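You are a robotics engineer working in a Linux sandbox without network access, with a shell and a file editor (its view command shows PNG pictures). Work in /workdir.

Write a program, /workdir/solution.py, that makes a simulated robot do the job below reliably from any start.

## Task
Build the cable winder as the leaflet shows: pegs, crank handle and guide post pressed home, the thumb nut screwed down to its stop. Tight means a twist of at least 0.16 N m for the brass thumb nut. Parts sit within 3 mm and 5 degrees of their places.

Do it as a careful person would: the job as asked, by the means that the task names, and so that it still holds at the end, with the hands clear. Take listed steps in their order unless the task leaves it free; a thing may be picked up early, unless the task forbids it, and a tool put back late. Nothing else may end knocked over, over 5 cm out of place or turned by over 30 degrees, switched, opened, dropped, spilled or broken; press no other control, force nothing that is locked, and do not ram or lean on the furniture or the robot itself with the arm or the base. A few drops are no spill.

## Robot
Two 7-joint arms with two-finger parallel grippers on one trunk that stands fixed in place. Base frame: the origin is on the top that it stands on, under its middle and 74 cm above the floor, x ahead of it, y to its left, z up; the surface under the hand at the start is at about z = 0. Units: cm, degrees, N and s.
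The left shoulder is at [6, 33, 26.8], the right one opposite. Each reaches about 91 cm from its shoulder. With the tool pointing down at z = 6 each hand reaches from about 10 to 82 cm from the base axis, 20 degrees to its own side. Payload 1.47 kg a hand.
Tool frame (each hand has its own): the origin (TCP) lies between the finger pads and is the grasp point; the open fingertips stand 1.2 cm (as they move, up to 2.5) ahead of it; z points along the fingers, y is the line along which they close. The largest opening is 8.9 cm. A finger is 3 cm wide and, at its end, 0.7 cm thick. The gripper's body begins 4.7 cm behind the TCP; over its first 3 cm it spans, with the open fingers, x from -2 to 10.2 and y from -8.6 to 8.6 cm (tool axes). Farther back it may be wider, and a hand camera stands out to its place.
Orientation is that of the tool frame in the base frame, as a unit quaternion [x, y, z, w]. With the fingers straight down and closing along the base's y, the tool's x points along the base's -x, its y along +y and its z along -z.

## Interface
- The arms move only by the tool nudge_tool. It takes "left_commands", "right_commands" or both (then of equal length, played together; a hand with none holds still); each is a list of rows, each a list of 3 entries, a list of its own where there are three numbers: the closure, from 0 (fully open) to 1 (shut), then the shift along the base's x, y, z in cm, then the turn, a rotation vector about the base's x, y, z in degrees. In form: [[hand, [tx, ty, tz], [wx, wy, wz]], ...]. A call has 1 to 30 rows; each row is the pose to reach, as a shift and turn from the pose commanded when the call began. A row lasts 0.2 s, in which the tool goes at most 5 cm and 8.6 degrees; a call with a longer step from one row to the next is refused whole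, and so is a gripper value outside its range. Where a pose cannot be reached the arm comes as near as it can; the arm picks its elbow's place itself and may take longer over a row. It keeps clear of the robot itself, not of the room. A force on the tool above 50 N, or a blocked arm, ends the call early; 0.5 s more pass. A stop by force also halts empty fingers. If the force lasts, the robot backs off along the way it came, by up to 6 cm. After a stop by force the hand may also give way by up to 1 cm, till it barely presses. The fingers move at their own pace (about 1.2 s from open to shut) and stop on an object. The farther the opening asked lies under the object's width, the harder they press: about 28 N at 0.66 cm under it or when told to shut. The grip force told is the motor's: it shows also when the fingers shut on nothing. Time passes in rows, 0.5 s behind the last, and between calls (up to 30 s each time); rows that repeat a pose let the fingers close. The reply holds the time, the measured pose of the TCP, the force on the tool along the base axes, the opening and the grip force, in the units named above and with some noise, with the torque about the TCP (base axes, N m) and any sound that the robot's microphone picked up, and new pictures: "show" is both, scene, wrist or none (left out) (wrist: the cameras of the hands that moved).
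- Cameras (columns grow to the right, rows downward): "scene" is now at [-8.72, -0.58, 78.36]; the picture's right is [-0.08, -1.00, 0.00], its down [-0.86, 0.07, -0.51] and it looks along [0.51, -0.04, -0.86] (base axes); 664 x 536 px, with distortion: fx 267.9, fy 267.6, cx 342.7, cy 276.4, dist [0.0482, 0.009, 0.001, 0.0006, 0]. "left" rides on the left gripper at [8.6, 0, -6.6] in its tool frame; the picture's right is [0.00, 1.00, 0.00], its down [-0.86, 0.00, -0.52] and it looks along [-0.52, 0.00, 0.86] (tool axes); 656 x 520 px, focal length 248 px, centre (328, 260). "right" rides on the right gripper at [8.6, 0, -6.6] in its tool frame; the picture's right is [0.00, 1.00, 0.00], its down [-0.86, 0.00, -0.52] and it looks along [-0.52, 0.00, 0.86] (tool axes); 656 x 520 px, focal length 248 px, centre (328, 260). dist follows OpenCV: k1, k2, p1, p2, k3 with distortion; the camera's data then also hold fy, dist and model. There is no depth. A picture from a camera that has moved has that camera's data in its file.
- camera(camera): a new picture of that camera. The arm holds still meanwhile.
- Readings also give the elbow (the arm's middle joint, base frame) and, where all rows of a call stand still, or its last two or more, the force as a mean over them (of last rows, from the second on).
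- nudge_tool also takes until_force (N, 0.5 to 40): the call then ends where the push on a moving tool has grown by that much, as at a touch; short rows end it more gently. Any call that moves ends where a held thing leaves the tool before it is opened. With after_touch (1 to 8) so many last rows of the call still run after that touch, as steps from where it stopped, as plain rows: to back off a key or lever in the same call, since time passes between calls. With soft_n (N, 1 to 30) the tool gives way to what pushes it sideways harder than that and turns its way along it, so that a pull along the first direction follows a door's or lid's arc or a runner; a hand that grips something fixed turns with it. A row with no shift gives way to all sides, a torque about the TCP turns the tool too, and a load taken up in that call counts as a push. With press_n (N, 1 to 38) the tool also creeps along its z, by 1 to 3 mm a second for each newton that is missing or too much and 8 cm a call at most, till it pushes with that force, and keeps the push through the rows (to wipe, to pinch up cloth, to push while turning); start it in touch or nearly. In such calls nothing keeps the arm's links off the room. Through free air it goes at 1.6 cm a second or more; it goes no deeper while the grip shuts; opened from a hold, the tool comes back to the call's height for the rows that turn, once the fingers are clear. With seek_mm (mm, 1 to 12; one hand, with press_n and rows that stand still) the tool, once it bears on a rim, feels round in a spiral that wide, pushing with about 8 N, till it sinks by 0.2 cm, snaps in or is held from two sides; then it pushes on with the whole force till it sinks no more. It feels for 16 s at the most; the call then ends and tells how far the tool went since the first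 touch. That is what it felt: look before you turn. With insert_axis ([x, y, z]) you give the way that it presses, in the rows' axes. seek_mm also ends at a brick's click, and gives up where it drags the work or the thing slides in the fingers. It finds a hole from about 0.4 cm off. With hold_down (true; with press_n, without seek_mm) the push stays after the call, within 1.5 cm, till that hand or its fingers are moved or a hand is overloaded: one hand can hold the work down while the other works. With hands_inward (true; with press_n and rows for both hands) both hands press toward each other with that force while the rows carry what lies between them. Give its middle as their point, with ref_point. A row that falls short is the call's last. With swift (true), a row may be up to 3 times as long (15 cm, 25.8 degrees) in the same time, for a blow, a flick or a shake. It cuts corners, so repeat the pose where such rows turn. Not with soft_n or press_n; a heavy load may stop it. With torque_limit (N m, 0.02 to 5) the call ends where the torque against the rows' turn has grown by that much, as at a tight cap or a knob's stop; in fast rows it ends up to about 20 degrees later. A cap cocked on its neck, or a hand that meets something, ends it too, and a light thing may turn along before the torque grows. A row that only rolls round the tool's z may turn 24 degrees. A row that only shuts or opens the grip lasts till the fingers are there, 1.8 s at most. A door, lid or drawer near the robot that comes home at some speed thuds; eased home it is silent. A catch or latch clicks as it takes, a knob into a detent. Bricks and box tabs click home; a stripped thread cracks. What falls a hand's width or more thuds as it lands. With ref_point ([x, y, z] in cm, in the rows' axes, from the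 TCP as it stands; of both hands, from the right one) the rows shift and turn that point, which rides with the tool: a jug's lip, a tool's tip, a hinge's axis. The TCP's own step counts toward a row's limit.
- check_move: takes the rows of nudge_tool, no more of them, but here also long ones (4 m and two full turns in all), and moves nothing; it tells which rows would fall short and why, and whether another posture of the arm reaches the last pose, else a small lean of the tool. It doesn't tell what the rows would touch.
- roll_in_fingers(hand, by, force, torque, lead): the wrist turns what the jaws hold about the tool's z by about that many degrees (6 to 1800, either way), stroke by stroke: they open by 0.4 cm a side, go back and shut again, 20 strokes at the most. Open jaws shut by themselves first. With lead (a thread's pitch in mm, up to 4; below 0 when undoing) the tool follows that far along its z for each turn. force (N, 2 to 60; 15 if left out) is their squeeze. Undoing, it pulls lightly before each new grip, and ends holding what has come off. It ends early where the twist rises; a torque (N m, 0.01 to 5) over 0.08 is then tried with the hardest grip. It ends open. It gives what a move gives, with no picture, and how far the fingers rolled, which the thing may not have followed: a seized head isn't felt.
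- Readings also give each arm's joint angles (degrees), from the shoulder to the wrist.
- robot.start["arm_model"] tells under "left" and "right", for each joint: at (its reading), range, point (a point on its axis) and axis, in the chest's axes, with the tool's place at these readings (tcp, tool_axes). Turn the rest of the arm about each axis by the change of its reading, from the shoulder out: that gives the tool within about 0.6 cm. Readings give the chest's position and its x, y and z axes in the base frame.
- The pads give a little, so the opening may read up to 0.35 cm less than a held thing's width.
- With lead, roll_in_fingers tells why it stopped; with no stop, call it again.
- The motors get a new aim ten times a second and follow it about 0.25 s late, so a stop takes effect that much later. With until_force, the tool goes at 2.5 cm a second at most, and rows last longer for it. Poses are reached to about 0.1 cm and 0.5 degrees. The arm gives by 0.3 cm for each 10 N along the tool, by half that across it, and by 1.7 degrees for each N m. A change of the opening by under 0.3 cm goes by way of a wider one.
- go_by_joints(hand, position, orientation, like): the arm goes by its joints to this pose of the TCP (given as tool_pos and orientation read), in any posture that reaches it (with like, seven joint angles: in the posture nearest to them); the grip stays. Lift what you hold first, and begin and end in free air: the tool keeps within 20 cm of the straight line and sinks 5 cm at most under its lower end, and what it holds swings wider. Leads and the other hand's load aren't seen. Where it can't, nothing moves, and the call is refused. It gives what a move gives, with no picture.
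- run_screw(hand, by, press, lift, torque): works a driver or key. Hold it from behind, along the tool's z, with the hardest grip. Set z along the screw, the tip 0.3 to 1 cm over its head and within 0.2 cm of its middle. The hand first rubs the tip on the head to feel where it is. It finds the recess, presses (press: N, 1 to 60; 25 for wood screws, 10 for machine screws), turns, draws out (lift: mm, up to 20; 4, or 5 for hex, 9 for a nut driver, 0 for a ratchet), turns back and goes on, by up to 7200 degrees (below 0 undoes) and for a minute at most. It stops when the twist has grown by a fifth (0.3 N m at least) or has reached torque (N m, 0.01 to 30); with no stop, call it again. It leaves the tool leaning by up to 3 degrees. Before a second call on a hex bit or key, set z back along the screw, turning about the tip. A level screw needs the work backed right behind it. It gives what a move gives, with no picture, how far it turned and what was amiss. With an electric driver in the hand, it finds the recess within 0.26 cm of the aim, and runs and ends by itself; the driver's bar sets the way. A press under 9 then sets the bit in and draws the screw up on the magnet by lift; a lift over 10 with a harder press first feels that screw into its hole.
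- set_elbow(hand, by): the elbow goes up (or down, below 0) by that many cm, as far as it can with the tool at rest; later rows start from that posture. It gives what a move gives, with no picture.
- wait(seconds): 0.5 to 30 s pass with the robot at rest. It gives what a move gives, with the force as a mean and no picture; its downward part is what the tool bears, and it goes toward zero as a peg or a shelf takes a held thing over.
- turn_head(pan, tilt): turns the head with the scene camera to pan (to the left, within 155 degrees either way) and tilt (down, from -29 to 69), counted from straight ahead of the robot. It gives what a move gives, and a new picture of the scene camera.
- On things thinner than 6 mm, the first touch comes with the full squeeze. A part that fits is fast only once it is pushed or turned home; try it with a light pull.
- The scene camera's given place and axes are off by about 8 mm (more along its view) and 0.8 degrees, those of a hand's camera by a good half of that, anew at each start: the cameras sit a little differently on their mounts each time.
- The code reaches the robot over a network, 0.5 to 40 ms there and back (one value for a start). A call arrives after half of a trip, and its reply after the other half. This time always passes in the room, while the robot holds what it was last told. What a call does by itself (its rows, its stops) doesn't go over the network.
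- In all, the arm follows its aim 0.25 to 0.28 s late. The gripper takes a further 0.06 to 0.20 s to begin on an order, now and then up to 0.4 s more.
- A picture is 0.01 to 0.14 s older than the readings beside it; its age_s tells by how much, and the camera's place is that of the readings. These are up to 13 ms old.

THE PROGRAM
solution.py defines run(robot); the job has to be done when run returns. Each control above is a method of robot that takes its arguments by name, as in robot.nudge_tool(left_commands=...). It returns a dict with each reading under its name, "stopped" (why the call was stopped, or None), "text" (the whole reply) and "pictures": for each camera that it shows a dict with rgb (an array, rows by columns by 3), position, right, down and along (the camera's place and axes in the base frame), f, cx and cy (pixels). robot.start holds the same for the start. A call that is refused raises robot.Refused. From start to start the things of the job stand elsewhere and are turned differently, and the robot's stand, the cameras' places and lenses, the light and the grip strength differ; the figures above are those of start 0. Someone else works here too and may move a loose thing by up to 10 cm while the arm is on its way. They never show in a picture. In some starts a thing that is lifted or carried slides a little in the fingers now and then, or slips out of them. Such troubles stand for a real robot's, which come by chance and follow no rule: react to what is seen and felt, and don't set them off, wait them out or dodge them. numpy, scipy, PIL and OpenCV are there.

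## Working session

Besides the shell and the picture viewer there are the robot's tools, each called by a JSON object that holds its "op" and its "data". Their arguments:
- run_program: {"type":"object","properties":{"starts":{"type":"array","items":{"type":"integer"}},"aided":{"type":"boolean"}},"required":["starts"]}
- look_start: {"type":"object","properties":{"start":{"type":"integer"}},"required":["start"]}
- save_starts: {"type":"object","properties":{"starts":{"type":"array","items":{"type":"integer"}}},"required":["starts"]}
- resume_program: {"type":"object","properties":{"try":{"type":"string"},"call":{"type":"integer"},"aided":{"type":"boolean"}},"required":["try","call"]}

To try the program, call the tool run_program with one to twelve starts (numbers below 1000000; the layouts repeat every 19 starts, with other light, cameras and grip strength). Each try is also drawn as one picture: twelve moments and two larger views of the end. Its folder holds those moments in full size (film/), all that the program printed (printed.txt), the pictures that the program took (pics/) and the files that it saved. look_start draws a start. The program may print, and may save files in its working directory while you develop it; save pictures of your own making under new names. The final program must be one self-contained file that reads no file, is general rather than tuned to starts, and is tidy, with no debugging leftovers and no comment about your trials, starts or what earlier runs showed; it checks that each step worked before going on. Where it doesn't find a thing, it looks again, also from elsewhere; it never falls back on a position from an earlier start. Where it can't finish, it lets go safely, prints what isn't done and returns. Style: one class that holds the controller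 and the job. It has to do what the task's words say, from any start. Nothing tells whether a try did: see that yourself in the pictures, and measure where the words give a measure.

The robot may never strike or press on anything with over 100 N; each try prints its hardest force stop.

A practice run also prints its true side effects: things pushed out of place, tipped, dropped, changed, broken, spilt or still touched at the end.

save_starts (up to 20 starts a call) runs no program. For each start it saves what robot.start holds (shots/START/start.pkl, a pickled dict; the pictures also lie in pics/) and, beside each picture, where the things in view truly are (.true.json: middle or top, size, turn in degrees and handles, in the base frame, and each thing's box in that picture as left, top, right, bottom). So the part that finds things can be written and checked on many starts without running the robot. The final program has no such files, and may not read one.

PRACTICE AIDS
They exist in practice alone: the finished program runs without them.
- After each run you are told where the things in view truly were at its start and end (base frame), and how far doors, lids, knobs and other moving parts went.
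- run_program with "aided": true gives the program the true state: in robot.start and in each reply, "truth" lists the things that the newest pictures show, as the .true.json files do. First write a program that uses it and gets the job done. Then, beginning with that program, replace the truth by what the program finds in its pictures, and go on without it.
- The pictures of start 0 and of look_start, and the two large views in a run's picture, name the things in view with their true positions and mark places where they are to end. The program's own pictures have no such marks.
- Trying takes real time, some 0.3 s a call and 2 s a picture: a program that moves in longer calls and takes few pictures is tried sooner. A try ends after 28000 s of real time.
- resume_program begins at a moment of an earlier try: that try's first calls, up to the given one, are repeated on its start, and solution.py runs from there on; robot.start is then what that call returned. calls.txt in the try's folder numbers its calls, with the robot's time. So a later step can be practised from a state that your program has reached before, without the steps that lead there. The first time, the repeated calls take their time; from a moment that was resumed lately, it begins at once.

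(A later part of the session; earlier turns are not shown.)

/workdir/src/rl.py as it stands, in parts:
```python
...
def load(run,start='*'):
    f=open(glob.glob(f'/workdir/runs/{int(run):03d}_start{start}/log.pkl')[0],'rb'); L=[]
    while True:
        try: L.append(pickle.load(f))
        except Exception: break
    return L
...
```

```bash
cd /workdir; sed -n 1,300p src/p4_job.py
```

```text
from p3_plan import *


# ---------------------------------------------------------------------------- the controller and the job

# Two rounds of looks for each hand: x, distance from the foot toward its own side, the camera's swing and its tilt.
STATIONS = [[(24, 10, -130, 25), (38, 0, -50, 15), (40, 18, 20, 20), (28, 26, 110, 10)],
            [(30, 3, 130, 20), (44, 14, -110, 15), (32, 30, -60, 28), (24, 14, 30, 25)]]
SPINS = range(0, 360, 15)
# Offsets (x, y, turn) from the measured place, for one try after another at an insertion.
SEARCH = [(0, 0, 0), (0, 0, 0), (.12, 0, 2), (-.12, 0, -2), (0, .12, 4), (0, -.12, -4)]
NUT_TORQUE = .22


class CableWinder:
    """Drives the robot and builds the winder.  Any trouble raises RuntimeError, and leads to a fresh survey."""

    def __init__(self, robot):
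        self.robot, self.reply = robot, dict(robot.start)
        self.closure = {hand: 0. for hand in SIDE}
        self.parked = set()
        self.correction = {hand: np.zeros(6) for hand in SIDE}
        self.calibrated = False
        self.foot = self.spool = None  # the foot, and the pose of what turns on its axle
        self.done = []                 # the seats that are filled
        self.loose = []                # the block and the parts on the table
        self.clutter = np.zeros(AREA.shape[:2])
        self.hand = self.hold = None   # the hand that holds a part, and that part's pose in its tool frame

    # ------------------------------------------------------------------------ moving

    def pose(self, hand):
        return np.array(self.reply[hand + "_tool_pos"]), Rotation.from_quat(self.reply[hand + "_orientation"]).as_matrix()

    def rows(self, hand, poses):
        start, start_rot = self.pose(hand)
        rows, twist = [], np.zeros(3)
        for pos, rot in poses:
            short = turn_between(start_rot, rot)
            twist = short + 360 * unit(short) * round((twist - short) @ unit(short) / 360)
            rows.append([self.closure[hand], (pos - start).tolist(), twist.tolist()])
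        return {hand + "_commands": rows}

    def nudge(self, hand, poses, **options):
        """One call of rows.  Returns False if it ended at the touch that was asked for."""
        self.reply = self.robot.nudge_tool(**self.rows(hand, poses), **options)
        stopped = self.reply["stopped"]
        if stopped and "as much as was asked" not in stopped:
            raise RuntimeError(f"the {hand} hand was {stopped}")
        return not stopped

    def move(self, hand, poses, pace=4., **options):
        """Go through some poses, at a pace in cm for each row.  Returns False if a touch ended the move."""
        steps = subdivide([self.pose(hand), *poses], pace, 6.5)
        for first in range(0, len(steps), 20):
            part = steps[first:first + 20]
            if not self.nudge(hand, part, **options):
                return False
            if np.linalg.norm(self.pose(hand)[0] - part[-1][0]) > 1:
                raise RuntimeError(f"the {hand} hand fell short")
        return True

    def lower(self, hand, pose, heights):
        """Come down toward a pose in stages, taking out the sideways error at each."""
        for height in heights:
            pos, rot = self.pose(hand)
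            aim = pose[0] + height * UP
            aim[:2] -= .2 * (aim - pos)[:2] * (np.linalg.norm((aim - pos)[:2]) < .4)
            if not self.move(hand, [(aim, pose[1] if height > .6 else rot)], 1.5, until_force=6):
                raise RuntimeError(f"the {hand} hand touched something on its way down")

    def aloft(self, hand, pose):
        """A pose, raised till the fingers and what they hold clear all that stands on the table."""
        lowest = pose[0][2] - 3.2
        if self.hand == hand:
            lowest = min(lowest, surface(carried(self.hold, pose))[:, 2].min())
        return raised(pose, max(0, CLEAR - lowest))

    def way(self, hand, pose):
        """The poses that lead up, round and to the place above a pose."""
        start, end = self.aloft(hand, self.pose(hand)), self.aloft(hand, pose)
        return [start, staged(start), *arc(hand, staged(start), staged(end)), end]

    def can_reach(self, hand, pose):
        self.make_room(hand)
        return "every row is in reach" in self.robot.check_move(**self.rows(hand, self.way(hand, pose) + [pose]))["text"]

    def travel(self, hand, pose):
        self.make_room(hand)
        self.parked.discard(hand)
        self.move(hand, self.way(hand, pose), 3. if self.hand == hand else 4.)
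        if self.reply[hand + "_elbow"][2] < 35:
            self.reply = self.robot.set_elbow(hand=hand, by=30)

    def park(self, hand):
        if hand not in self.parked:
            self.move(hand, self.way(hand, (np.array([30, 56 * SIDE[hand], 30]), attitude(44 * SIDE[hand]))))
            self.parked.add(hand)

    def make_room(self, hand):
        self.park(other_hand(hand))

    def set_opening(self, hand, opening, wait=True):
        """Ask for an opening: at once, or along with the next move."""
        self.closure[hand] = float(np.clip(1 - opening / 8.9, 0, 1))
        if wait:
            self.nudge(hand, [self.pose(hand)] * 3)

    # ------------------------------------------------------------------------ looking

    def look(self, hand):
        self.nudge(hand, [self.pose(hand)], show="wrist")
        return mounted(make_view(self.reply, hand), self.correction[hand])

    def seated(self, seat, frames=None):
        """A part at its seat; the post's is on the foot and all others are on the spool."""
        frame = (frames or (self.foot, self.spool))[seat.kind != "post"]
        return body(seat.kind, frame.pos + frame.rot @ [seat.x, seat.y, seat.z], frame.rot)

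    def winder(self, frames=None):
        return [frames[0] if frames else self.foot] + [self.seated(seat, frames) for seat in self.done]

    def in_hand(self):
        return [carried(self.hold, self.pose(self.hand))] if self.hand else []

    def fit_winder(self, views, frames, play=.3, reaches=(5, 3, 2, 1.5)):
        """The foot's and the spool's poses that suit the pictures best near given ones, and the share of edges found."""
        def moved(x):
            foot = shifted(frames[0], np.insert(x[:3], 2, 0))
            return foot, body("spool", foot.pos + [x[3], x[4], 0], turn(x[5] * UP) @ frames[1].rot)

        result = fit(lambda x: list(product(views, self.winder(moved(x)))), [play, play, 2, .05, .05, 4], reaches,
                     lambda x: self.winder(moved(x)) + self.in_hand())
        return Record(frames=moved(result.x), share=result.share)

    def track_winder(self, view):
        result = self.fit_winder([view], (self.foot, self.spool), reaches=(8, 5, 3, 2, 1.5))
        if result.share < .5:
            raise RuntimeError("the winder isn't where it was")
        self.foot, self.spool = result.frames

    def find_winder(self, views):
        """Find the winder where it was, or else anywhere on the table.  Returns whether it is found."""
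        def best(guesses):
            return max((self.fit_winder(views, frames, .5, (6, 4, 2, 1.5)) for frames in guesses), key=lambda result: result.share)

        result = best([(self.foot, self.spool)])
        discs = [seat for seat in self.done if seat.kind in DISCS]
        rough = rough_flat(views, "foot", discs[-1:]) if result.share < .65 else None
        if rough:
            foot = best([(foot, foot) for foot in (rough, spun(rough, 180))]).frames[0]
            angles = range(0, [1, 90, 360][len(discs)], 15)
            result = max(result, best([(foot, shifted(foot, [0, 0, 0, angle])) for angle in angles]), key=lambda result: result.share)
        self.foot, self.spool = result.frames
        return result.share > .55

    def is_seated(self, views, seat):
        """Whether the pictures show a part at its seat, within 2 mm of its height."""
        part = self.seated(seat)
        others = [self.seated(other) for other in self.done if other != seat] + [self.foot] + self.in_hand()
        result = fit(lambda x: list(product(views, [shifted(part, x)])), [.04, .04, .3, 1], (4, 3, 2, 1.5), lambda x: others)
        return result.share > .5 and abs(result.x[2]) < .2

    def track_hold(self, view, spread=(.04, .1, .4, .5, 3, 3)):
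        """Measure how the held part sits between the fingers; it may have slid or turned."""
        def attempt(start):
            result = fit(lambda x: [(view, carried(slid(start, x), self.pose(self.hand)))], spread, (6, 4, 2, 1.5),
                         lambda x: self.winder())
            return result.share, slid(start, result.x)

        self.check_grip()
        share, hold = attempt(self.hold)
        if share < .5:
            down = -self.pose(self.hand)[1][2]
            starts = [slid(self.hold, np.array([*(depth * down), 0, tip, 0])) for depth, tip in product((0, .5, 1, 1.5), (0, -12, 12))]
            share, hold = max(map(attempt, starts), key=lambda result: result[0])
        if share < .35:
            raise RuntimeError(f"the {hold.kind} isn't seen between the fingers")
        self.hold = hold

    def check_grip(self):
        """Raise, and forget the held part, if the fingers have closed past it."""
        if self.reply[self.hand + "_grip_width"] < self.hold.width - .55 or self.reply[self.hand + "_grip_force"] < 5:
            kind, self.hand, self.hold = self.hold.kind, None, None
            raise RuntimeError(f"the {kind} isn't in the fingers")

    # ------------------------------------------------------------------------ surveying

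    def spot_foot(self):
        """Find the foot roughly with the head's camera, moving the arms and the head if need be."""
        self.foot = rough_flat([prepared(make_view(self.robot.start, "scene"))], "foot")
        for pan in (0, -40, 40):
            if self.foot is None:
                for hand in SIDE:
                    self.park(hand)
                self.reply = self.robot.turn_head(pan=pan, tilt=60)
                self.foot = rough_flat([prepared(make_view(self.reply, "scene"))], "foot")
        if self.foot is None:
            raise RuntimeError("the winder's foot isn't seen")
        self.spool = self.foot

    def look_round(self, stations):
        """Pictures of the table from both hands."""
        views = []
        for hand in sorted(SIDE, key=lambda hand: hand in self.parked):
            if hand != self.hand:
                self.set_opening(hand, .6, wait=False)
            for x, away, swing, tilt in stations:
                pos = np.array([x, SIDE[hand] * max(SIDE[hand] * self.foot.pos[1] + away, -10), 23])
                pose = pos, attitude(bearing(pos - SHOULDER[hand]) + SIDE[hand] * swing, tilt)
                if self.can_reach(hand, pose):
                    self.travel(hand, pose)
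                    views.append(self.look(hand))
                    if hand == self.hand:
                        points = surface(self.hold)
                        views[-1].boxes = np.concatenate([views[-1].boxes, [[points.min(0), points.max(0)]]])
        return [prepared(view) for view in views]

    def calibrate(self, views):
        """Learn how the hand cameras sit on their mounts, from the foot, the block and the discs."""
        flats = [flat for flat in (rough_flat(views, kind) for kind in FACE) if flat]
        if len(flats) < 2:
            raise RuntimeError("too little of the kit is seen")
        for _ in range(2):
            self.correction, flats = fit_mounts(views, flats)
            views = [mounted(view, self.correction[view.hand]) for view in views]
            flats = [turned_to_holes(views, flat) for flat in flats]
        self.calibrated = True
        return views

    def next_seats(self):
        """The empty seats of the leaflet's next step."""
        empty = [seat for seat in SEATS if seat not in self.done]
        return [seat for seat in empty if seat.kind == empty[0].kind]

    def missing(self):
        """The kinds of the parts that are neither mounted, held nor known to be on the table."""
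        kinds = [seat.kind for seat in SEATS if seat not in self.done]
        for thing in self.loose + self.in_hand():
            if thing.kind in kinds:
                kinds.remove(thing.kind)
        return kinds

    def take_stock(self, views):
        """Bring the winder, the loose parts and the clutter up to date with some pictures."""
        self.done += [seat for seat in self.next_seats() if not self.hand and self.is_seated(views, seat)]
        before, self.loose = [thing for thing in self.loose if thing.kind in SMALL], []
        for kind in ["block"] + [kind for kind in DISCS if kind in self.missing()]:
            self.loose += find_flat(views, kind, self.winder())
        for part in before:
            part = refined(views, part, self.winder() + self.loose)
            if part.kind in self.missing() and is_there(views, part, self.winder() + self.loose):
                self.loose.append(part)
        self.loose += find_small(views, self.missing(), self.winder() + self.loose)
        self.clutter = clutter_heights(views, self.winder() + self.loose)

    def survey(self):
        """Find the winder and all parts; what the first round of looks misses is sought from other places."""
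        if self.foot is None:
            self.spot_foot()
        views = []
        for stations in STATIONS:
            views += self.look_round(stations)
            if not self.calibrated:
                views = self.calibrate(views)
            found = self.find_winder(views)
            if found:
                self.take_stock(views)
                if not self.missing():
                    return
        if not found:
            self.foot = None
            raise RuntimeError("the winder isn't seen")

    # ------------------------------------------------------------------------ planning

    def obstacles(self, but=None):
        """Points of the known things, and points on top of the unknown ones."""
        solid = [surface(thing) for thing in self.winder() + self.loose if thing is not but]
        guessed = (AREA + self.clutter[..., None] * UP)[::2, ::2][self.clutter[::2, ::2] > 0]
        return np.concatenate(solid + [robot_points(self.reply["head pan, tilt"][0])]), guessed

    def goal(self, seat, height=None):
        """A part over its seat, by default at the height where the hand is done with it."""
        goal = self.seated(seat)
        if seat.kind not in PINS:
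            goal.pos[:2] = self.foot.pos[:2]
        goal.pos[2] = RELEASE.get(seat.kind, seat.z) if height is None else height
        return goal

    def mountings(self, hold, seats, spins=SPINS):
        """The ways to bring a held part to one of some seats."""
        if hold.kind == "nut" and hold.rot[2, 2] > -.99:
            return []
        ways, obstacles = [], self.obstacles()
        for seat in seats:
            for way in postures(hold, self.goal(seat), spins, 1, *obstacles):
                entering = self.goal(seat, seat.entry + 1)
                pos, rot = tool_pose(hold, entering, way.spin)
                way.seat = seat
```

```bash
cd /workdir; sed -n 300,600p src/p4_job.py
```

```text
                way.seat = seat
                way.cost += 3 * hidden(entering.pos + np.outer([0, .5, 1, 2], UP), pos + rot @ CAMERA, self.winder()).sum()
                ways.append(way)
        return ways

    def is_reachable(self, way):
        if way.reachable is None:
            way.reachable = self.can_reach(way.hand, way.pose)
        return way.reachable

    def cheapest(self, ways, hand):
        """The cheapest of some ways that a hand can reach, or None."""
        ways = sorted((way for way in ways if way.hand == hand), key=lambda way: way.cost)
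        return next(filter(self.is_reachable, ways[:12]), None)

    def choose_pick(self, seats):
        """The best way to take up a part for some seats; best of all one that needs no second grip."""
        plans, mountings = [], {}
        for part in self.loose:
            if part.kind == seats[0].kind:
                standing, obstacles = part.rot[2, 2] > .5, self.obstacles(but=part)
                for number, hold in enumerate(holds_for(part)):
                    if standing and number not in mountings:
                        mountings[number] = self.mountings(hold, seats)
                    for pick in postures(hold, part, SPINS if standing else [0], 1.8, *obstacles):
                        cost = pick.cost + hold.cost + .5 * (pick.hand in self.parked)
                        plans.append((cost + 15, pick, pick))
                        plans += [(cost + put.cost + turning_cost(pick, put), pick, put)
                                  for put in (mountings[number] if standing else []) if put.hand == pick.hand]
        for cost, pick, put in sorted(plans, key=lambda plan: plan[0]):
            if cost < np.inf and False not in (pick.reachable, put.reachable) and self.is_reachable(pick) and self.is_reachable(put):
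                return pick
        raise RuntimeError(f"no {seats[0].kind} is found within reach")

    # ------------------------------------------------------------------------ taking up and setting down

    def track_part(self, view, part):
        """A loose part as a close picture shows it; a lying pin may turn out to lie the other way round."""
        others = [thing for thing in self.winder() + self.loose if thing is not part]
        found = refined([view], part, others, reaches=(7, 4, 2, 1.5))
        if part.rot[2, 2] < .5:
            ends = body(part.kind, found.pos + found.rot[:, 2] * LENGTH[part.kind], turn(180 * UP) @ found.rot)
            turned = refined([view], ends, others)
            found = turned if turned.share > found.share + .02 else found
        if found.share < .45:
            raise RuntimeError(f"the {part.kind} isn't where it was")
        part.pos, part.rot = found.pos, found.rot

    def check_neighbours(self, view, part):
        """Raise if something that could have come near a part has left its place."""
        known = self.winder() + self.loose
        for thing in [self.foot] + self.loose:
            if thing is not part and np.linalg.norm(thing.pos - part.pos) < 22 and not getattr(thing, "doubted", False):
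                found = refined([view], thing, [other for other in known if other is not thing] + self.in_hand())
                if found.count > 40 and found.share < .35:
                    raise RuntimeError(f"the {thing.kind} isn't where it was")

    def grip(self, hand, hold, part):
        """Close the fingers on a part that rests between them, and measure how it sits."""
        self.set_opening(hand, hold.width - .85)
        pos, rot = self.pose(hand)
        self.hand = hand
        self.hold = Record(**{**vars(hold), "pos": (part.pos - pos) @ rot * [1, 0, 1], "rot": rot.T @ part.rot})
        self.loose = [thing for thing in self.loose if thing is not part]
        self.check_grip()
        self.hold.width = self.reply[hand + "_grip_width"]

    def let_go(self, margin):
        hand, width = self.hand, self.hold.width
        self.hand = self.hold = None
        self.set_opening(hand, width + margin)
        return hand

    def pick(self, way):
        hand, hold, part = way.hand, way.hold, way.place
        direction = part.rot[:, 2].copy()
        self.set_opening(hand, hold.width + 1.8, wait=False)
        self.travel(hand, way.pose)
        view = self.look(hand)
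        self.track_part(view, part)
        self.check_neighbours(view, part)
        above = surface(part)[:, 2].max() + .8 - (way.pose[0][2] - fingertip(hold.width) - .5)
        self.lower(hand, tool_pose(hold, part, way.spin), [above])
        self.track_part(self.look(hand), part)
        if part.rot[:, 2] @ direction > 0:
            self.lower(hand, tool_pose(hold, part, way.spin), [above - .5, .7, 0])
            self.grip(hand, hold, part)
            self.track_hold(self.look(hand), (.1, .15, .03, .5, 1, 2))
        self.move(hand, [self.aloft(hand, self.pose(hand))], 1.5)

    def hand_over(self):
        """Stand up a pin that was taken lying: one hand holds it upright and the other takes it from above."""
        giver, taker, kind = self.hand, other_hand(self.hand), self.hold.kind
        nothing = np.zeros((0, 3))
        offer = self.cheapest(postures(self.hold, body(kind, [35, 0, 23]), SPINS, 0, nothing, nothing), giver)
        if offer is None:
            raise RuntimeError(f"the {kind} can't be held upright")
        self.travel(giver, offer.pose)
        self.track_hold(self.look(giver), (.3, .1, .1, .5, 3, 1))
        self.move(giver, [tool_pose(self.hold, offer.place, offer.spin)])
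        part, (pos, rot) = self.in_hand()[0], self.pose(giver)
        hold = standing_hold(kind, max(GRIP_HEIGHTS[kind][0], pos[2] + 1.8 - part.pos[2]), 0)
        take = pos, attitude(bearing(rot[:, 2]))
        take = tool_pose(hold, body(kind, part.pos), bearing(rot[:, 2]))
        self.set_opening(taker, hold.width + 1.8, wait=False)
        self.parked.discard(taker)
        self.move(taker, self.way(taker, raised(take, 12)))
        self.lower(taker, take, [3, 1, 0])
        width = self.hold.width
        self.grip(taker, hold, part)
        self.set_opening(giver, width + 2)
        self.move(giver, [(pos - 6 * rot[:, 2], rot)], 1.5)
        self.move(taker, [(take[0] + 12 * rot[:, 2], take[1])], 3.)
        self.park(giver)
        self.track_hold(self.look(taker), (.15, .15, .08, .5, 2, 2))

    def set_down(self):
        """Stand the held part on a free spot that both hands reach, to be gripped anew."""
        kind, hand = self.hold.kind, self.hand
        room = CELL * distance_transform_edt(~(around(self.winder() + self.loose, 0) | (self.clutter > 0)))
        merit = np.minimum(room - RADIUS[kind], 5) - .12 * np.linalg.norm(AREA - [32, self.foot.pos[1] / 3, 0], axis=-1)
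        way = None
        while way is None and merit.max() > -3:
            spot = AREA[np.unravel_index(merit.argmax(), merit.shape)]
            merit[np.linalg.norm(AREA - spot, axis=-1) < 6] = -9
            way = self.cheapest(postures(self.hold, body(kind, spot), SPINS, 1.8, *self.obstacles()), hand)
        if way is None:
            raise RuntimeError(f"there is no free spot for the {kind}")
        self.travel(hand, way.pose)
        view = self.look(hand)
        self.track_hold(view)
        self.check_neighbours(view, way.place)
        pose = tool_pose(self.hold, way.place, way.spin)
        self.lower(hand, pose, [2, .7])
        self.move(hand, [raised(pose, -.5)], .1, until_force=1.5)
        part = body(kind, spot, turn(bearing(self.in_hand()[0].rot[:, 0]) * UP))
        part.pos[:2] = self.in_hand()[0].pos[:2]
        self.let_go(1.8)
        self.loose.append(part)
        self.move(hand, [self.aloft(hand, self.pose(hand))], 1.5)

    # ------------------------------------------------------------------------ mounting

    def depth(self, seat):
        """How far the held part has gone onto the axle or into its hole."""
        return seat.entry - self.in_hand()[0].pos[2]

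    def press_home(self, seat):
        """Press a pin into its hole.  Returns whether it snapped in."""
        hand = self.hand
        self.move(hand, [raised(self.pose(hand), self.depth(seat) - 1.4)], .12, until_force=5)
        for force in (13, 20):
            snapped = "snap" in str(self.reply.get("heard"))
            self.nudge(hand, [self.pose(hand)] * 8, press_n=force, insert_axis=[0, 0, -1])
            if snapped or "snap" in str(self.reply.get("heard")):
                return True
            if self.depth(seat) < .3:
                return False
        return self.depth(seat) > seat.entry - seat.z - .15

    def slide_on(self, seat):
        """Let a part down the axle.  Returns whether it came to where the hand is done with it."""
        hand, full = self.hand, seat.entry - self.goal(seat).pos[2]
        for depth, pace in ((.4, .12), (full - 1.3, .5), (full + .3 * (seat.kind != "ring"), .15)):
            if depth > self.depth(seat):
                if not self.move(hand, [raised(self.pose(hand), self.depth(seat) - depth)], pace, until_force=4):
                    break
        return self.depth(seat) > full - (.8 if seat.kind == "ring" else .25)

    def tighten(self):
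        """Screw the nut down until the twist shows that it has met its stop."""
        hand, width = self.hand, self.hold.width
        pos, rot = self.pose(hand)
        centred = np.append(self.foot.pos[:2], RELEASE["nut"] + GRIP_HEIGHTS["nut"][0] + fingertip(width)), attitude(heading_of(rot))
        self.hand = self.hold = None
        if np.linalg.norm(centred[0] - pos) > .25 or rot[2, 2] > -.999:
            self.set_opening(hand, width + 1)
            self.move(hand, [centred])
        for _ in range(4):
            self.reply = self.robot.roll_in_fingers(hand=hand, by=1080, force=15, torque=NUT_TORQUE, lead=1.25)
            self.closure[hand] = 1 - self.reply[hand + "_grip_width"] / 8.9
            if self.reply["stopped"]:
                break
        if "rose to the torque" not in str(self.reply["stopped"]):
            raise RuntimeError("the nut didn't come tight")

    def mount(self, way):
        hand, seat = self.hand, way.seat

        def aim(offset=(0, 0, 0)):
            goal = shifted(self.goal(seat, seat.entry), np.insert(offset, 2, 0))
            return tool_pose(self.hold, goal, way.spin)

        def align():
            view = self.look(hand)
            self.track_hold(view)
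            self.track_winder(view)

        self.travel(hand, way.pose)
        align()
        for offset in SEARCH:
            self.lower(hand, aim(), [1.6, 1])
            align()
            self.lower(hand, aim(offset), [.7, .45, .3, .18])
            if self.press_home(seat) if seat.kind in PINS else self.slide_on(seat):
                break
            self.move(hand, [raised(self.pose(hand), self.depth(seat) + 1.6)], .5)
        else:
            raise RuntimeError(f"the {seat.kind} doesn't go in")
        if seat.kind in DISCS:
            yaw = bearing(self.in_hand()[0].rot[:, 0])
            home = bearing(self.foot.rot[:, 0])
            self.spool = body("spool", self.foot.pos, turn((home + wrap(yaw - home, 90) if seat.kind == "blue" else yaw) * UP))
        if seat.kind == "nut":
            self.tighten()
        else:
            self.let_go(1)
        self.move(hand, [self.aloft(hand, self.pose(hand))], 1.5)
        view = self.look(hand)
        self.track_winder(view)
        if not self.is_seated([view], seat):
            raise RuntimeError(f"the {seat.kind} isn't seen at its seat")
        self.done.append(seat)
        print(f"The {seat.kind} is mounted.")

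    # ------------------------------------------------------------------------ the job

    def step(self):
        """Bring the next part to its seat, or at least nearer to it."""
        seats = self.next_seats()
        if not self.hand:
            self.pick(self.choose_pick(seats))
        if self.hand and abs(self.hold.rot[2, 2]) < .5:
            self.hand_over()
        if self.hand:
            firm = self.hold.kind != "peg" or self.hold.pos[2] < 6.2
            spins = range(0, 360, 90) if self.hold.kind in DISCS else SPINS
            ways = self.mountings(self.hold, seats, spins) if firm else []
            for way in ways:
                way.cost += 2 * (way.hold.kind == "yellow" and way.spin != 0)
                way.cost += abs(polar(way.hand, way.pose)[3] - polar(way.hand, self.pose(way.hand))[3]) / 200
            way = self.cheapest(ways, self.hand)
            if way:
                self.mount(way)
            else:
                self.set_down()

    def recover(self):
        """Lift the hands clear after a trouble, and notice if the held part is gone."""
        for hand in SIDE:
            if hand not in self.parked:
                if hand != self.hand:
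                    self.set_opening(hand, max(self.reply[hand + "_grip_width"], 8.9 * (1 - self.closure[hand])))
                self.move(hand, [self.aloft(hand, self.pose(hand))], 1.5)
        if self.hand:
            self.check_grip()

    def build(self):
        surveyed, tries = False, 0
        while len(self.done) < len(SEATS) and tries < 8:
            count = len(self.done)
            try:
                if not surveyed:
                    self.recover()
                    self.survey()
                    surveyed = True
                if len(self.done) < len(SEATS):
                    self.step()
            except (RuntimeError, self.robot.Refused) as trouble:
                print(f"Trouble: {trouble}.")
                surveyed = False
            tries = 0 if len(self.done) > count else tries + 1

    def finish(self):
        """Put down what is still held, take the hands away, and tell what is left undone."""
        for action in (self.recover, lambda: self.hand and self.set_down(), lambda: self.park("left"), lambda: self.park("right")):
            try:
                action()
            except (RuntimeError, self.robot.Refused) as trouble:
                print(f"Trouble: {trouble}.")
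        undone = [seat.kind for seat in SEATS if seat not in self.done]
        print("Not done: " + ", ".join(undone) if undone else "The cable winder is built.")


def run(robot):
    job = CableWinder(robot)
    job.build()
    job.finish()
```

```bash
cd /workdir; cat src/devbase.py src/rl.py src/data.py t16.py; cat solution.py; ls runs | head -80; ls v | head -100
```

```text
import numpy as np, os, sys, pickle, time
from scipy.spatial.transform import Rotation as Rot
DOWN=Rot.from_quat([0,1,0,0])
def ori(yaw=0,tilt=0):
    # tilt>0: camera up
    return Rot.from_euler('z',yaw,degrees=True)*DOWN*Rot.from_euler('y',tilt,degrees=True)
class Rec:
    def __init__(s,robot):
        s._r=robot; s.start=robot.start; s.Refused=robot.Refused; s._n=0
        s._f=open('log.pkl','wb'); pickle.dump(('start',{},robot.start),s._f)
    def __getattr__(s,name):
        f=getattr(s._r,name)
        def g(*a,**k):
            r=f(*a,**k); s._n+=1
            pickle.dump((name,k,r),s._f); s._f.flush()
            return r
        return g
class B:
    def __init__(s,robot):
        s.r=Rec(robot); s.last=robot.start; s.g={'left':0,'right':0}
        s.cmd={h:s.pose(h) for h in s.g}
    def pose(s,h):
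        return np.array(s.last[h+'_tool_pos']),Rot.from_quat(s.last[h+'_orientation'])
    def go(s,h,p=None,R=None,g=None,show=None,step=4,hold=0,d=None,**k):
        p0,R0=s.cmd[h]
        R=R0 if R is None else R
        if d is not None: p=p0+d
        p=p0 if p is None else np.array(p,float)
        if g is not None: s.g[h]=g
        d=p-p0; w=np.degrees((R*R0.inv()).as_rotvec())
        n=int(max(1,np.ceil(np.linalg.norm(d)/step),np.ceil(np.linalg.norm(w)/8)))
        rows=[[s.g[h],(d*i/n).tolist(),(w*i/n).tolist()] for i in range(1,n+1)]
        rows+=[rows[-1]]*hold
        if show: k['show']=show
        s.last=s.r.nudge_tool(**{h+'_commands':rows},**k)
        s.cmd[h]=(p,R)
        L=s.last
        if L['stopped'] or 'press_n' in k or 'soft_n' in k: s.cmd[h]=s.pose(h)
        print(s.r._n,h,np.round(p,2),L[h+'_tool_pos'],'F',L[h+'_wrist_force'],'T',L[h+'_wrist_torque'],'w',L[h+'_grip_width'],L[h+'_grip_force'],L['stopped'] or '',s.extra(L))
        return L
    def extra(s,L):
        return ' | '.join(l for l in L['text'].split('\n') if not l.startswith(('left_','right_','chest','head pan','clock','left joints','right joints')))
    def check(s,h,poses):
        p0,R0=s.cmd[h]
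        rows=[[s.g[h],(np.array(p)-p0).tolist(),np.degrees((R*R0.inv()).as_rotvec()).tolist()] for p,R in poses]
        return s.r.check_move(**{h+'_commands':rows})
def tr(L,name,near=None):
    T=[t for t in L.get('truth',[]) if name in t['name']]
    if near is not None: T.sort(key=lambda t:np.linalg.norm(np.array(t['centre'])-near))
    return (T[0]['centre'],T[0]['yaw'],T[0]['tilt']) if T else None
def settle(b,h,p,n=4):
    for i in range(n):
        e=np.array(p)-b.pose(h)[0]
        if np.abs(e).max()<.025: break
        b.go(h,d=e,hold=1)
SH={'left':np.array([6,33.]),'right':np.array([6,-33.])}; SIDE={'left':1,'right':-1}
def polar(h,p):
    d=np.array(p[:2])-SH[h]; return np.hypot(*d),np.degrees(np.arctan2(d[1],d[0]))
def path(b,h,p,rel,tilt,n=8,zt=22):
    p0,R0=b.pose(h); r0,a0=polar(h,p0); r1,a1=polar(h,p)
    y=R0.as_matrix()[:,1]; yaw0=np.degrees(np.arctan2(y[1],y[0]))-90
    t0=np.degrees(np.arcsin(R0.as_matrix()[2,0]))
    est=SIDE[h]*(180+b.last[h+'_joint angles'][6]); rel0=est+(yaw0-a0-est+180)%360-180
    out=[]
    for s in np.arange(1,n+1)/n:
        r,a=r0+s*(r1-r0),a0+s*(a1-a0)
        out.append((np.r_[SH[h]+r*np.array([np.cos(np.radians(a)),np.sin(np.radians(a))]),p0[2]+s*(max(zt,p[2])-p0[2])],ori(a+rel0+s*(SIDE[h]*rel-rel0),t0+s*(tilt-t0))))
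    out.append((np.array(p,float),out[-1][1]))
    return out
def rows_of(b,h,poses):
    p0,R0=b.pose(h)
    return [[b.g[h],(np.array(p)-p0).tolist(),np.degrees((R*R0.inv()).as_rotvec()).tolist()] for p,R in poses]
def travel(b,h,p,rel,tilt=0,show=None,zt=22):
    P=path(b,h,p,rel,tilt,6,zt)
    for q,R in P[:-1]:
        b.cmd[h]=b.pose(h); b.go(h,q,R)
    b.cmd[h]=b.pose(h); return b.go(h,*P[-1],show=show,hold=1)
import pickle, numpy as np, glob
from scipy.spatial.transform import Rotation as Rot
def load(run,start='*'):
    f=open(glob.glob(f'/workdir/runs/{int(run):03d}_start{start}/log.pkl')[0],'rb'); L=[]
    while True:
        try: L.append(pickle.load(f))
        except Exception: break
    return L
import cv2
def sheet(ims,path,cols=3,scale=1):
    ims=[cv2.resize(im,None,fx=scale,fy=scale,interpolation=cv2.INTER_CUBIC if scale>1 else cv2.INTER_AREA) if scale!=1 else im for im in ims]
    h=max(i.shape[0] for i in ims); w=max(i.shape[1] for i in ims)
    W=np.zeros((h*((len(ims)+cols-1)//cols),w*cols,3),np.uint8)
    for i,im in enumerate(ims): W[h*(i//cols):h*(i//cols)+im.shape[0],w*(i%cols):w*(i%cols)+im.shape[1]]=im
    cv2.imwrite(path,W[:,:,::-1])
def pic(L,i,h=None):
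    P=L[i][2]['pictures']; return P[h] if h else list(P.values())[0]
def overlay(V,view,things,half=None,at=None,zoom=4,others=()):
    im=(255*(view.rgb/255.)**0.75).astype(np.uint8)
    if at is None:
        t=things[0]; h=max(z for r,z in V.PROFILE.get(t.kind,[(0,1)]))
        at=V.project(view,(t.pos+t.rot[:,2]*h/2)[None])[0]
    if half is None:
        s=V.visible_edges(view,things[0])[1]
        if len(s): at=(s.min(0)+s.max(0))/2; half=int(np.max(s.max(0)-s.min(0))/2+12)
        else: half=50
    N=480; z=N/(2*half)
    M=np.array([[z,0,N/2-z*at[0]],[0,z,N/2-z*at[1]]])
    out=cv2.warpAffine(im,M,(N,N),flags=cv2.INTER_CUBIC)
    for t in things:
        for s in V.visible_edges(view,t,others)[1]:
            q=M@[s[0],s[1],1]; cv2.circle(out,(int(q[0]*16),int(q[1]*16)),20,(255,0,255) if t.kind not in('handle',) else (0,255,0),-1,cv2.LINE_AA,4)
    return out
import sys; sys.path.insert(0,'/workdir/src')
import pickle, glob, numpy as np, rl
KIND={'winder foot':'foot','orange bearing ring':'ring','blue disc':'blue','yellow disc':'yellow','winding peg':'peg','brass thumb nut':'nut','red crank handle':'handle','black guide post':'post','peg block':'block'}
RUN={**{s:13 for s in (0,1,2,3,4,6,7,8,9)},**{s:14 for s in (10,11,12,13,14,15,16,18)},5:12,17:12}
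def truth_of(L):
    T={}
    for n,k,r in L:
        if not isinstance(r,dict): continue
        for t in r.get('truth',[]) or []:
            if t['name'] in KIND: T[(t['name'],tuple(t['centre']))]=t
    return list(T.values())
def survey(V,s):
    L=rl.load(RUN[s],s); views=[]
    for n,k,r in L[1:]:
        if n=='nudge_tool' and r.get('pictures'):
            for h in r['pictures']: views.append(V.mounted(V.make_view(r,h),np.zeros(6)))
    return views,truth_of(L),L
def tbody(V,t):
    k=KIND[t['name']]; c=np.array(t['centre'],float); R=V.turn([0,0,t['yaw']])
    if k=='foot': return V.body(k,np.r_[c[:2],0]-2.46*R[:,0],R)
    if t['tilt']>45: return V.body(k,c,R)
    return V.body(k,np.r_[c[:2],t['foot_top_z'][0]],R)
import sys,time,pickle; sys.path.insert(0,'/workdir/src')
from data import *
import p4_job as V
from p4_job import *
KIT={}
class R:
    Refused=KeyError
for s in map(int,sys.argv[1:]):
    views,T,L=survey(V,s); t0=time.time()
    R.start=L[0][2]; j=CableWinder(R); j.spot_foot(); f0=j.foot
    views=j.calibrate([prepared(v) for v in views]); ok=j.find_winder(views); j.take_stock(views)
    TB=[tbody(V,t) for t in T]; f=[t for t in TB if t.kind=='foot'][0]
    print(s,ok,'scene foot d %.1f'%np.linalg.norm(spun(f0,180).pos+f0.pos-f.pos-spun(f,180).pos),'foot %.2f'%np.linalg.norm(j.foot.pos-f.pos),j.missing(),j.done,'%.0fs'%(time.time()-t0))
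    pickle.dump((j.foot,j.loose,j.clutter,j.reply['head pan, tilt']),open(f'v/kit{s}.pkl','wb'))
import sys; sys.path.insert(0,'/workdir/src')
from devbase import Rec
from p1_vision import *
class W:
    def __init__(self, robot):
        self.robot=Rec(robot); self.reply=robot.start; self.closure={'left':.93,'right':.93}
    def pose(self, hand):
        return np.array(self.reply[hand+'_tool_pos']), Rotation.from_quat(self.reply[hand+'_orientation']).as_matrix()
    def rows(self, hand, poses):
        start, start_rot = self.pose(hand)
        rows, twist = [], np.zeros(3)
        for pos, rot in poses:
            short = turn_between(start_rot, rot)
            twist = short + 360 * unit(short) * round((twist - short) @ unit(short) / 360)
            rows.append([self.closure[hand], (pos - start).tolist(), twist.tolist()])
        return {hand + "_commands": rows}
    def move(self, hand, poses, pace=4.2, **o):
        steps=subdivide([self.pose(hand)]+poses,pace,6.5)
        for i in range(0,len(steps),20):
            self.reply=self.robot.nudge_tool(**self.rows(hand,steps[i:i+20]),**o)
            if self.reply['stopped'] or 'reach' in self.reply['text']: print('!!',self.reply['stopped'],[l for l in self.reply['text'].split('\n') if 'reach' in l])
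    def go(self,hand,pose):
        P=arc(hand,self.pose(hand),pose)
        t=self.robot.check_move(**self.rows(hand,P))['text']
        if 'every row' not in t: print(hand,pose[0],t[:150]); return False
        self.move(hand,P); return True
def st(hand,pos,swing,tilt):
    pos=np.array(pos,float); return pos,attitude(bearing(pos-SHOULDER[hand])+swing,tilt)
def run(robot):
    w=W(robot)
    Y=[t for t in robot.start['truth'] if t['name']=='winder foot'][0]['centre'][1]
    w.robot.camera(camera='scene')
    w.go('left',st('left',[30,56,30],0,0))
    for hand,s in (('right',-1),('left',1)):
        for x,dy,swing,tilt in ((24,10,-130,10),(38,0,-50,15),(40,18,20,20),(28,26,110,10)):
            y=s*max(s*Y+dy,-10)
            if w.go(hand,st(hand,[x,y,23],s*swing,tilt)):
                w.move(hand,[w.pose(hand)],show='wrist')
        w.go(hand,st(hand,[30,s*56,30],0,0))
    w.robot.camera(camera='scene')
    print(w.reply['clock'])
002_start0
003_start0
004_start0
005_start0
006_start0
007_start0
008_start0
009_start0
010_start0
011_start0
012_start17
012_start5
013_start0
013_start1
013_start2
013_start3
013_start4
013_start6
013_start7
013_start8
013_start9
014_start10
014_start11
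014_start12
014_start13
014_start14
014_start15
014_start16
014_start18
a.png
b.png
cal.pkl
cal0.pkl
kit.pkl
kit0.pkl
kit1.pkl
kit10.pkl
kit11.pkl
kit12.pkl
kit13.pkl
kit14.pkl
kit15.pkl
kit16.pkl
kit17.pkl
kit18.pkl
kit2.pkl
kit3.pkl
kit4.pkl
kit5.pkl
kit6.pkl
kit7.pkl
kit8.pkl
kit9.pkl
o1.txt
sc0.png
sc1.png
sc2.png
sc3.png
```

View /workdir/start0/pics/000_scene.png

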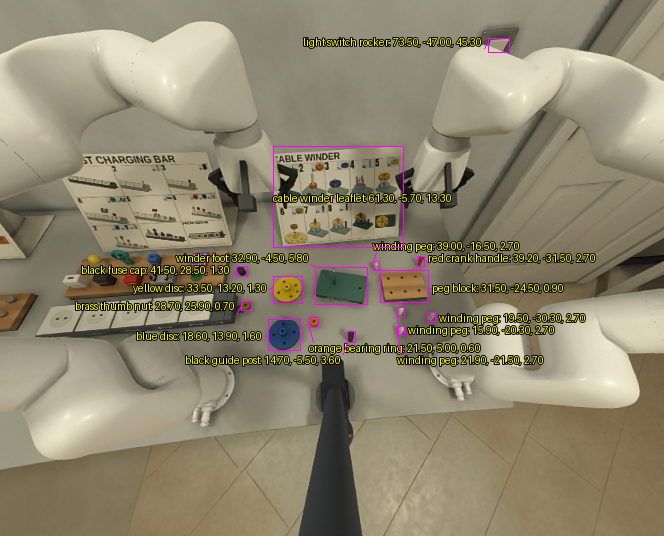

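```bash
cd /workdir; python3 -c "
import json
for t in json.load(open('shots/0/pics/000_scene.true.json')) if isinstance(json.load(open('shots/0/pics/000_scene.true.json')),list) else json.load(open('shots/0/pics/000_scene.true.json'))['things']: print(t)
" 2>&1 | cut -c1-330; ls shots/0 shots/0/pics; ls runs/013_start0; nproc; free -g
```

```text
{'name': 'winder foot', 'centre': [32.9, -4.5, 5.8], 'size': [15.6, 9.6, 11.6], 'yaw': -105.0, 'tilt': 0, 'foot_top_z': [0.0, 11.6], 'box': [315, 267, 367, 304]}
{'name': 'orange bearing ring', 'centre': [21.5, 5.0, 0.6], 'size': [2.8, 2.7, 1.2], 'yaw': -130.0, 'tilt': 0, 'foot_top_z': [0.0, 1.2], 'box': [309, 317, 318, 327]}
{'name': 'blue disc', 'centre': [18.6, 13.9, 1.6], 'size': [9.2, 9.2, 3.2], 'yaw': 94.0, 'tilt': 0, 'foot_top_z': [0.0, 3.2], 'box': [268, 319, 300, 350]}
{'name': 'yellow disc', 'centre': [33.5, 13.2, 1.3], 'size': [9.2, 9.2, 2.5], 'yaw': -67.0, 'tilt': 0, 'foot_top_z': [0.0, 2.5], 'box': [273, 276, 302, 303]}
{'name': 'winding peg', 'centre': [15.9, -20.3, 2.7], 'size': [1.4, 1.4, 5.3], 'yaw': 177.0, 'tilt': 0, 'foot_top_z': [0.0, 5.3], 'box': [397, 326, 404, 335]}
{'name': 'winding peg', 'centre': [39.0, -16.5, 2.7], 'size': [1.4, 1.4, 5.3], 'yaw': 4.0, 'tilt': 0, 'foot_top_z': [0.0, 5.3], 'box': [373, 261, 379, 270]}
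{'name': 'winding peg', 'centre': [21.9, -21.5, 2.7], 'size': [1.4, 1.4, 5.3], 'yaw': -85.0, 'tilt': 0, 'foot_top_z': [0.0, 5.3], 'box': [397, 307, 404, 316]}
{'name': 'winding peg', 'centre': [19.5, -30.3, 2.7], 'size': [1.4, 1.4, 5.3], 'yaw': 29.0, 'tilt': 0, 'foot_top_z': [0.0, 5.3], 'box': [427, 312, 435, 321]}
{'name': 'brass thumb nut', 'centre': [28.7, 25.9, 0.7], 'size': [3.0, 2.9, 1.4], 'yaw': 137.0, 'tilt': 0, 'foot_top_z': [0.0, 1.4], 'box': [241, 301, 251, 310]}
{'name': 'red crank handle', 'centre': [39.2, -31.5, 2.7], 'size': [1.6, 1.6, 5.3], 'yaw': 130.0, 'tilt': 0, 'foot_top_z': [0.0, 5.3], 'box': [417, 256, 424, 266]}
{'name': 'black guide post', 'centre': [14.7, -5.5, 3.6], 'size': [1.8, 1.8, 7.1], 'yaw': 97.0, 'tilt': 0, 'foot_top_z': [0.0, 7.1], 'box': [347, 331, 355, 342]}
{'name': 'peg block', 'centre': [31.5, -24.5, 0.9], 'size': [13.6, 10.0, 1.8], 'yaw': -90.0, 'tilt': 0, 'foot_top_z': [0.0, 1.8], 'box': [380, 270, 428, 302]}
{'name': 'cable winder leaflet', 'centre': [61.3, -5.7, 13.3], 'size': [42.0, 19.3, 26.5], 'yaw': -89.0, 'tilt': 0, 'foot_top_z': [0.0, 26.5], 'box': [273, 146, 403, 247]}
{'name': 'black fuse cap', 'centre': [41.5, 28.5, 1.3], 'size': [2.4, 2.4, 2.6], 'yaw': 90.0, 'tilt': 0, 'foot_top_z': [0.0, 2.6], 'box': [236, 266, 247, 276]}
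{'name': 'ceramic fuse', 'centre': [42.8, 35.5, 2.0], 'size': [0.6, 0.6, 3.2], 'yaw': 90.0, 'tilt': 0, 'foot_top_z': [0.4, 3.6]}
{'name': 'light switch rocker', 'centre': [73.5, -47.0, 45.3], 'handles': [[73.6, -47.0, 43.3]], 'moves': 'turns', 'axis': [0.0, -1.0, 0.0], 'pivot': [73.6, -47.0, 45.3], 'now': 7.0, 'shut_open': [-7.0, 7.0], 'box': [488, 38, 509, 52]}
shots/0:
pics
start.pkl

shots/0/pics:
000_left.json
000_left.png
000_left.true.json
000_right.json
000_right.png
000_right.true.json
000_scene.json
000_scene.png
000_scene.true.json
calls.txt
film.png
log.pkl
printed.txt
solution.py
2
               total        used        free      shared  buff/cache   available
Mem:               3           0           3           0           0           3
Swap:              0           0           0
```

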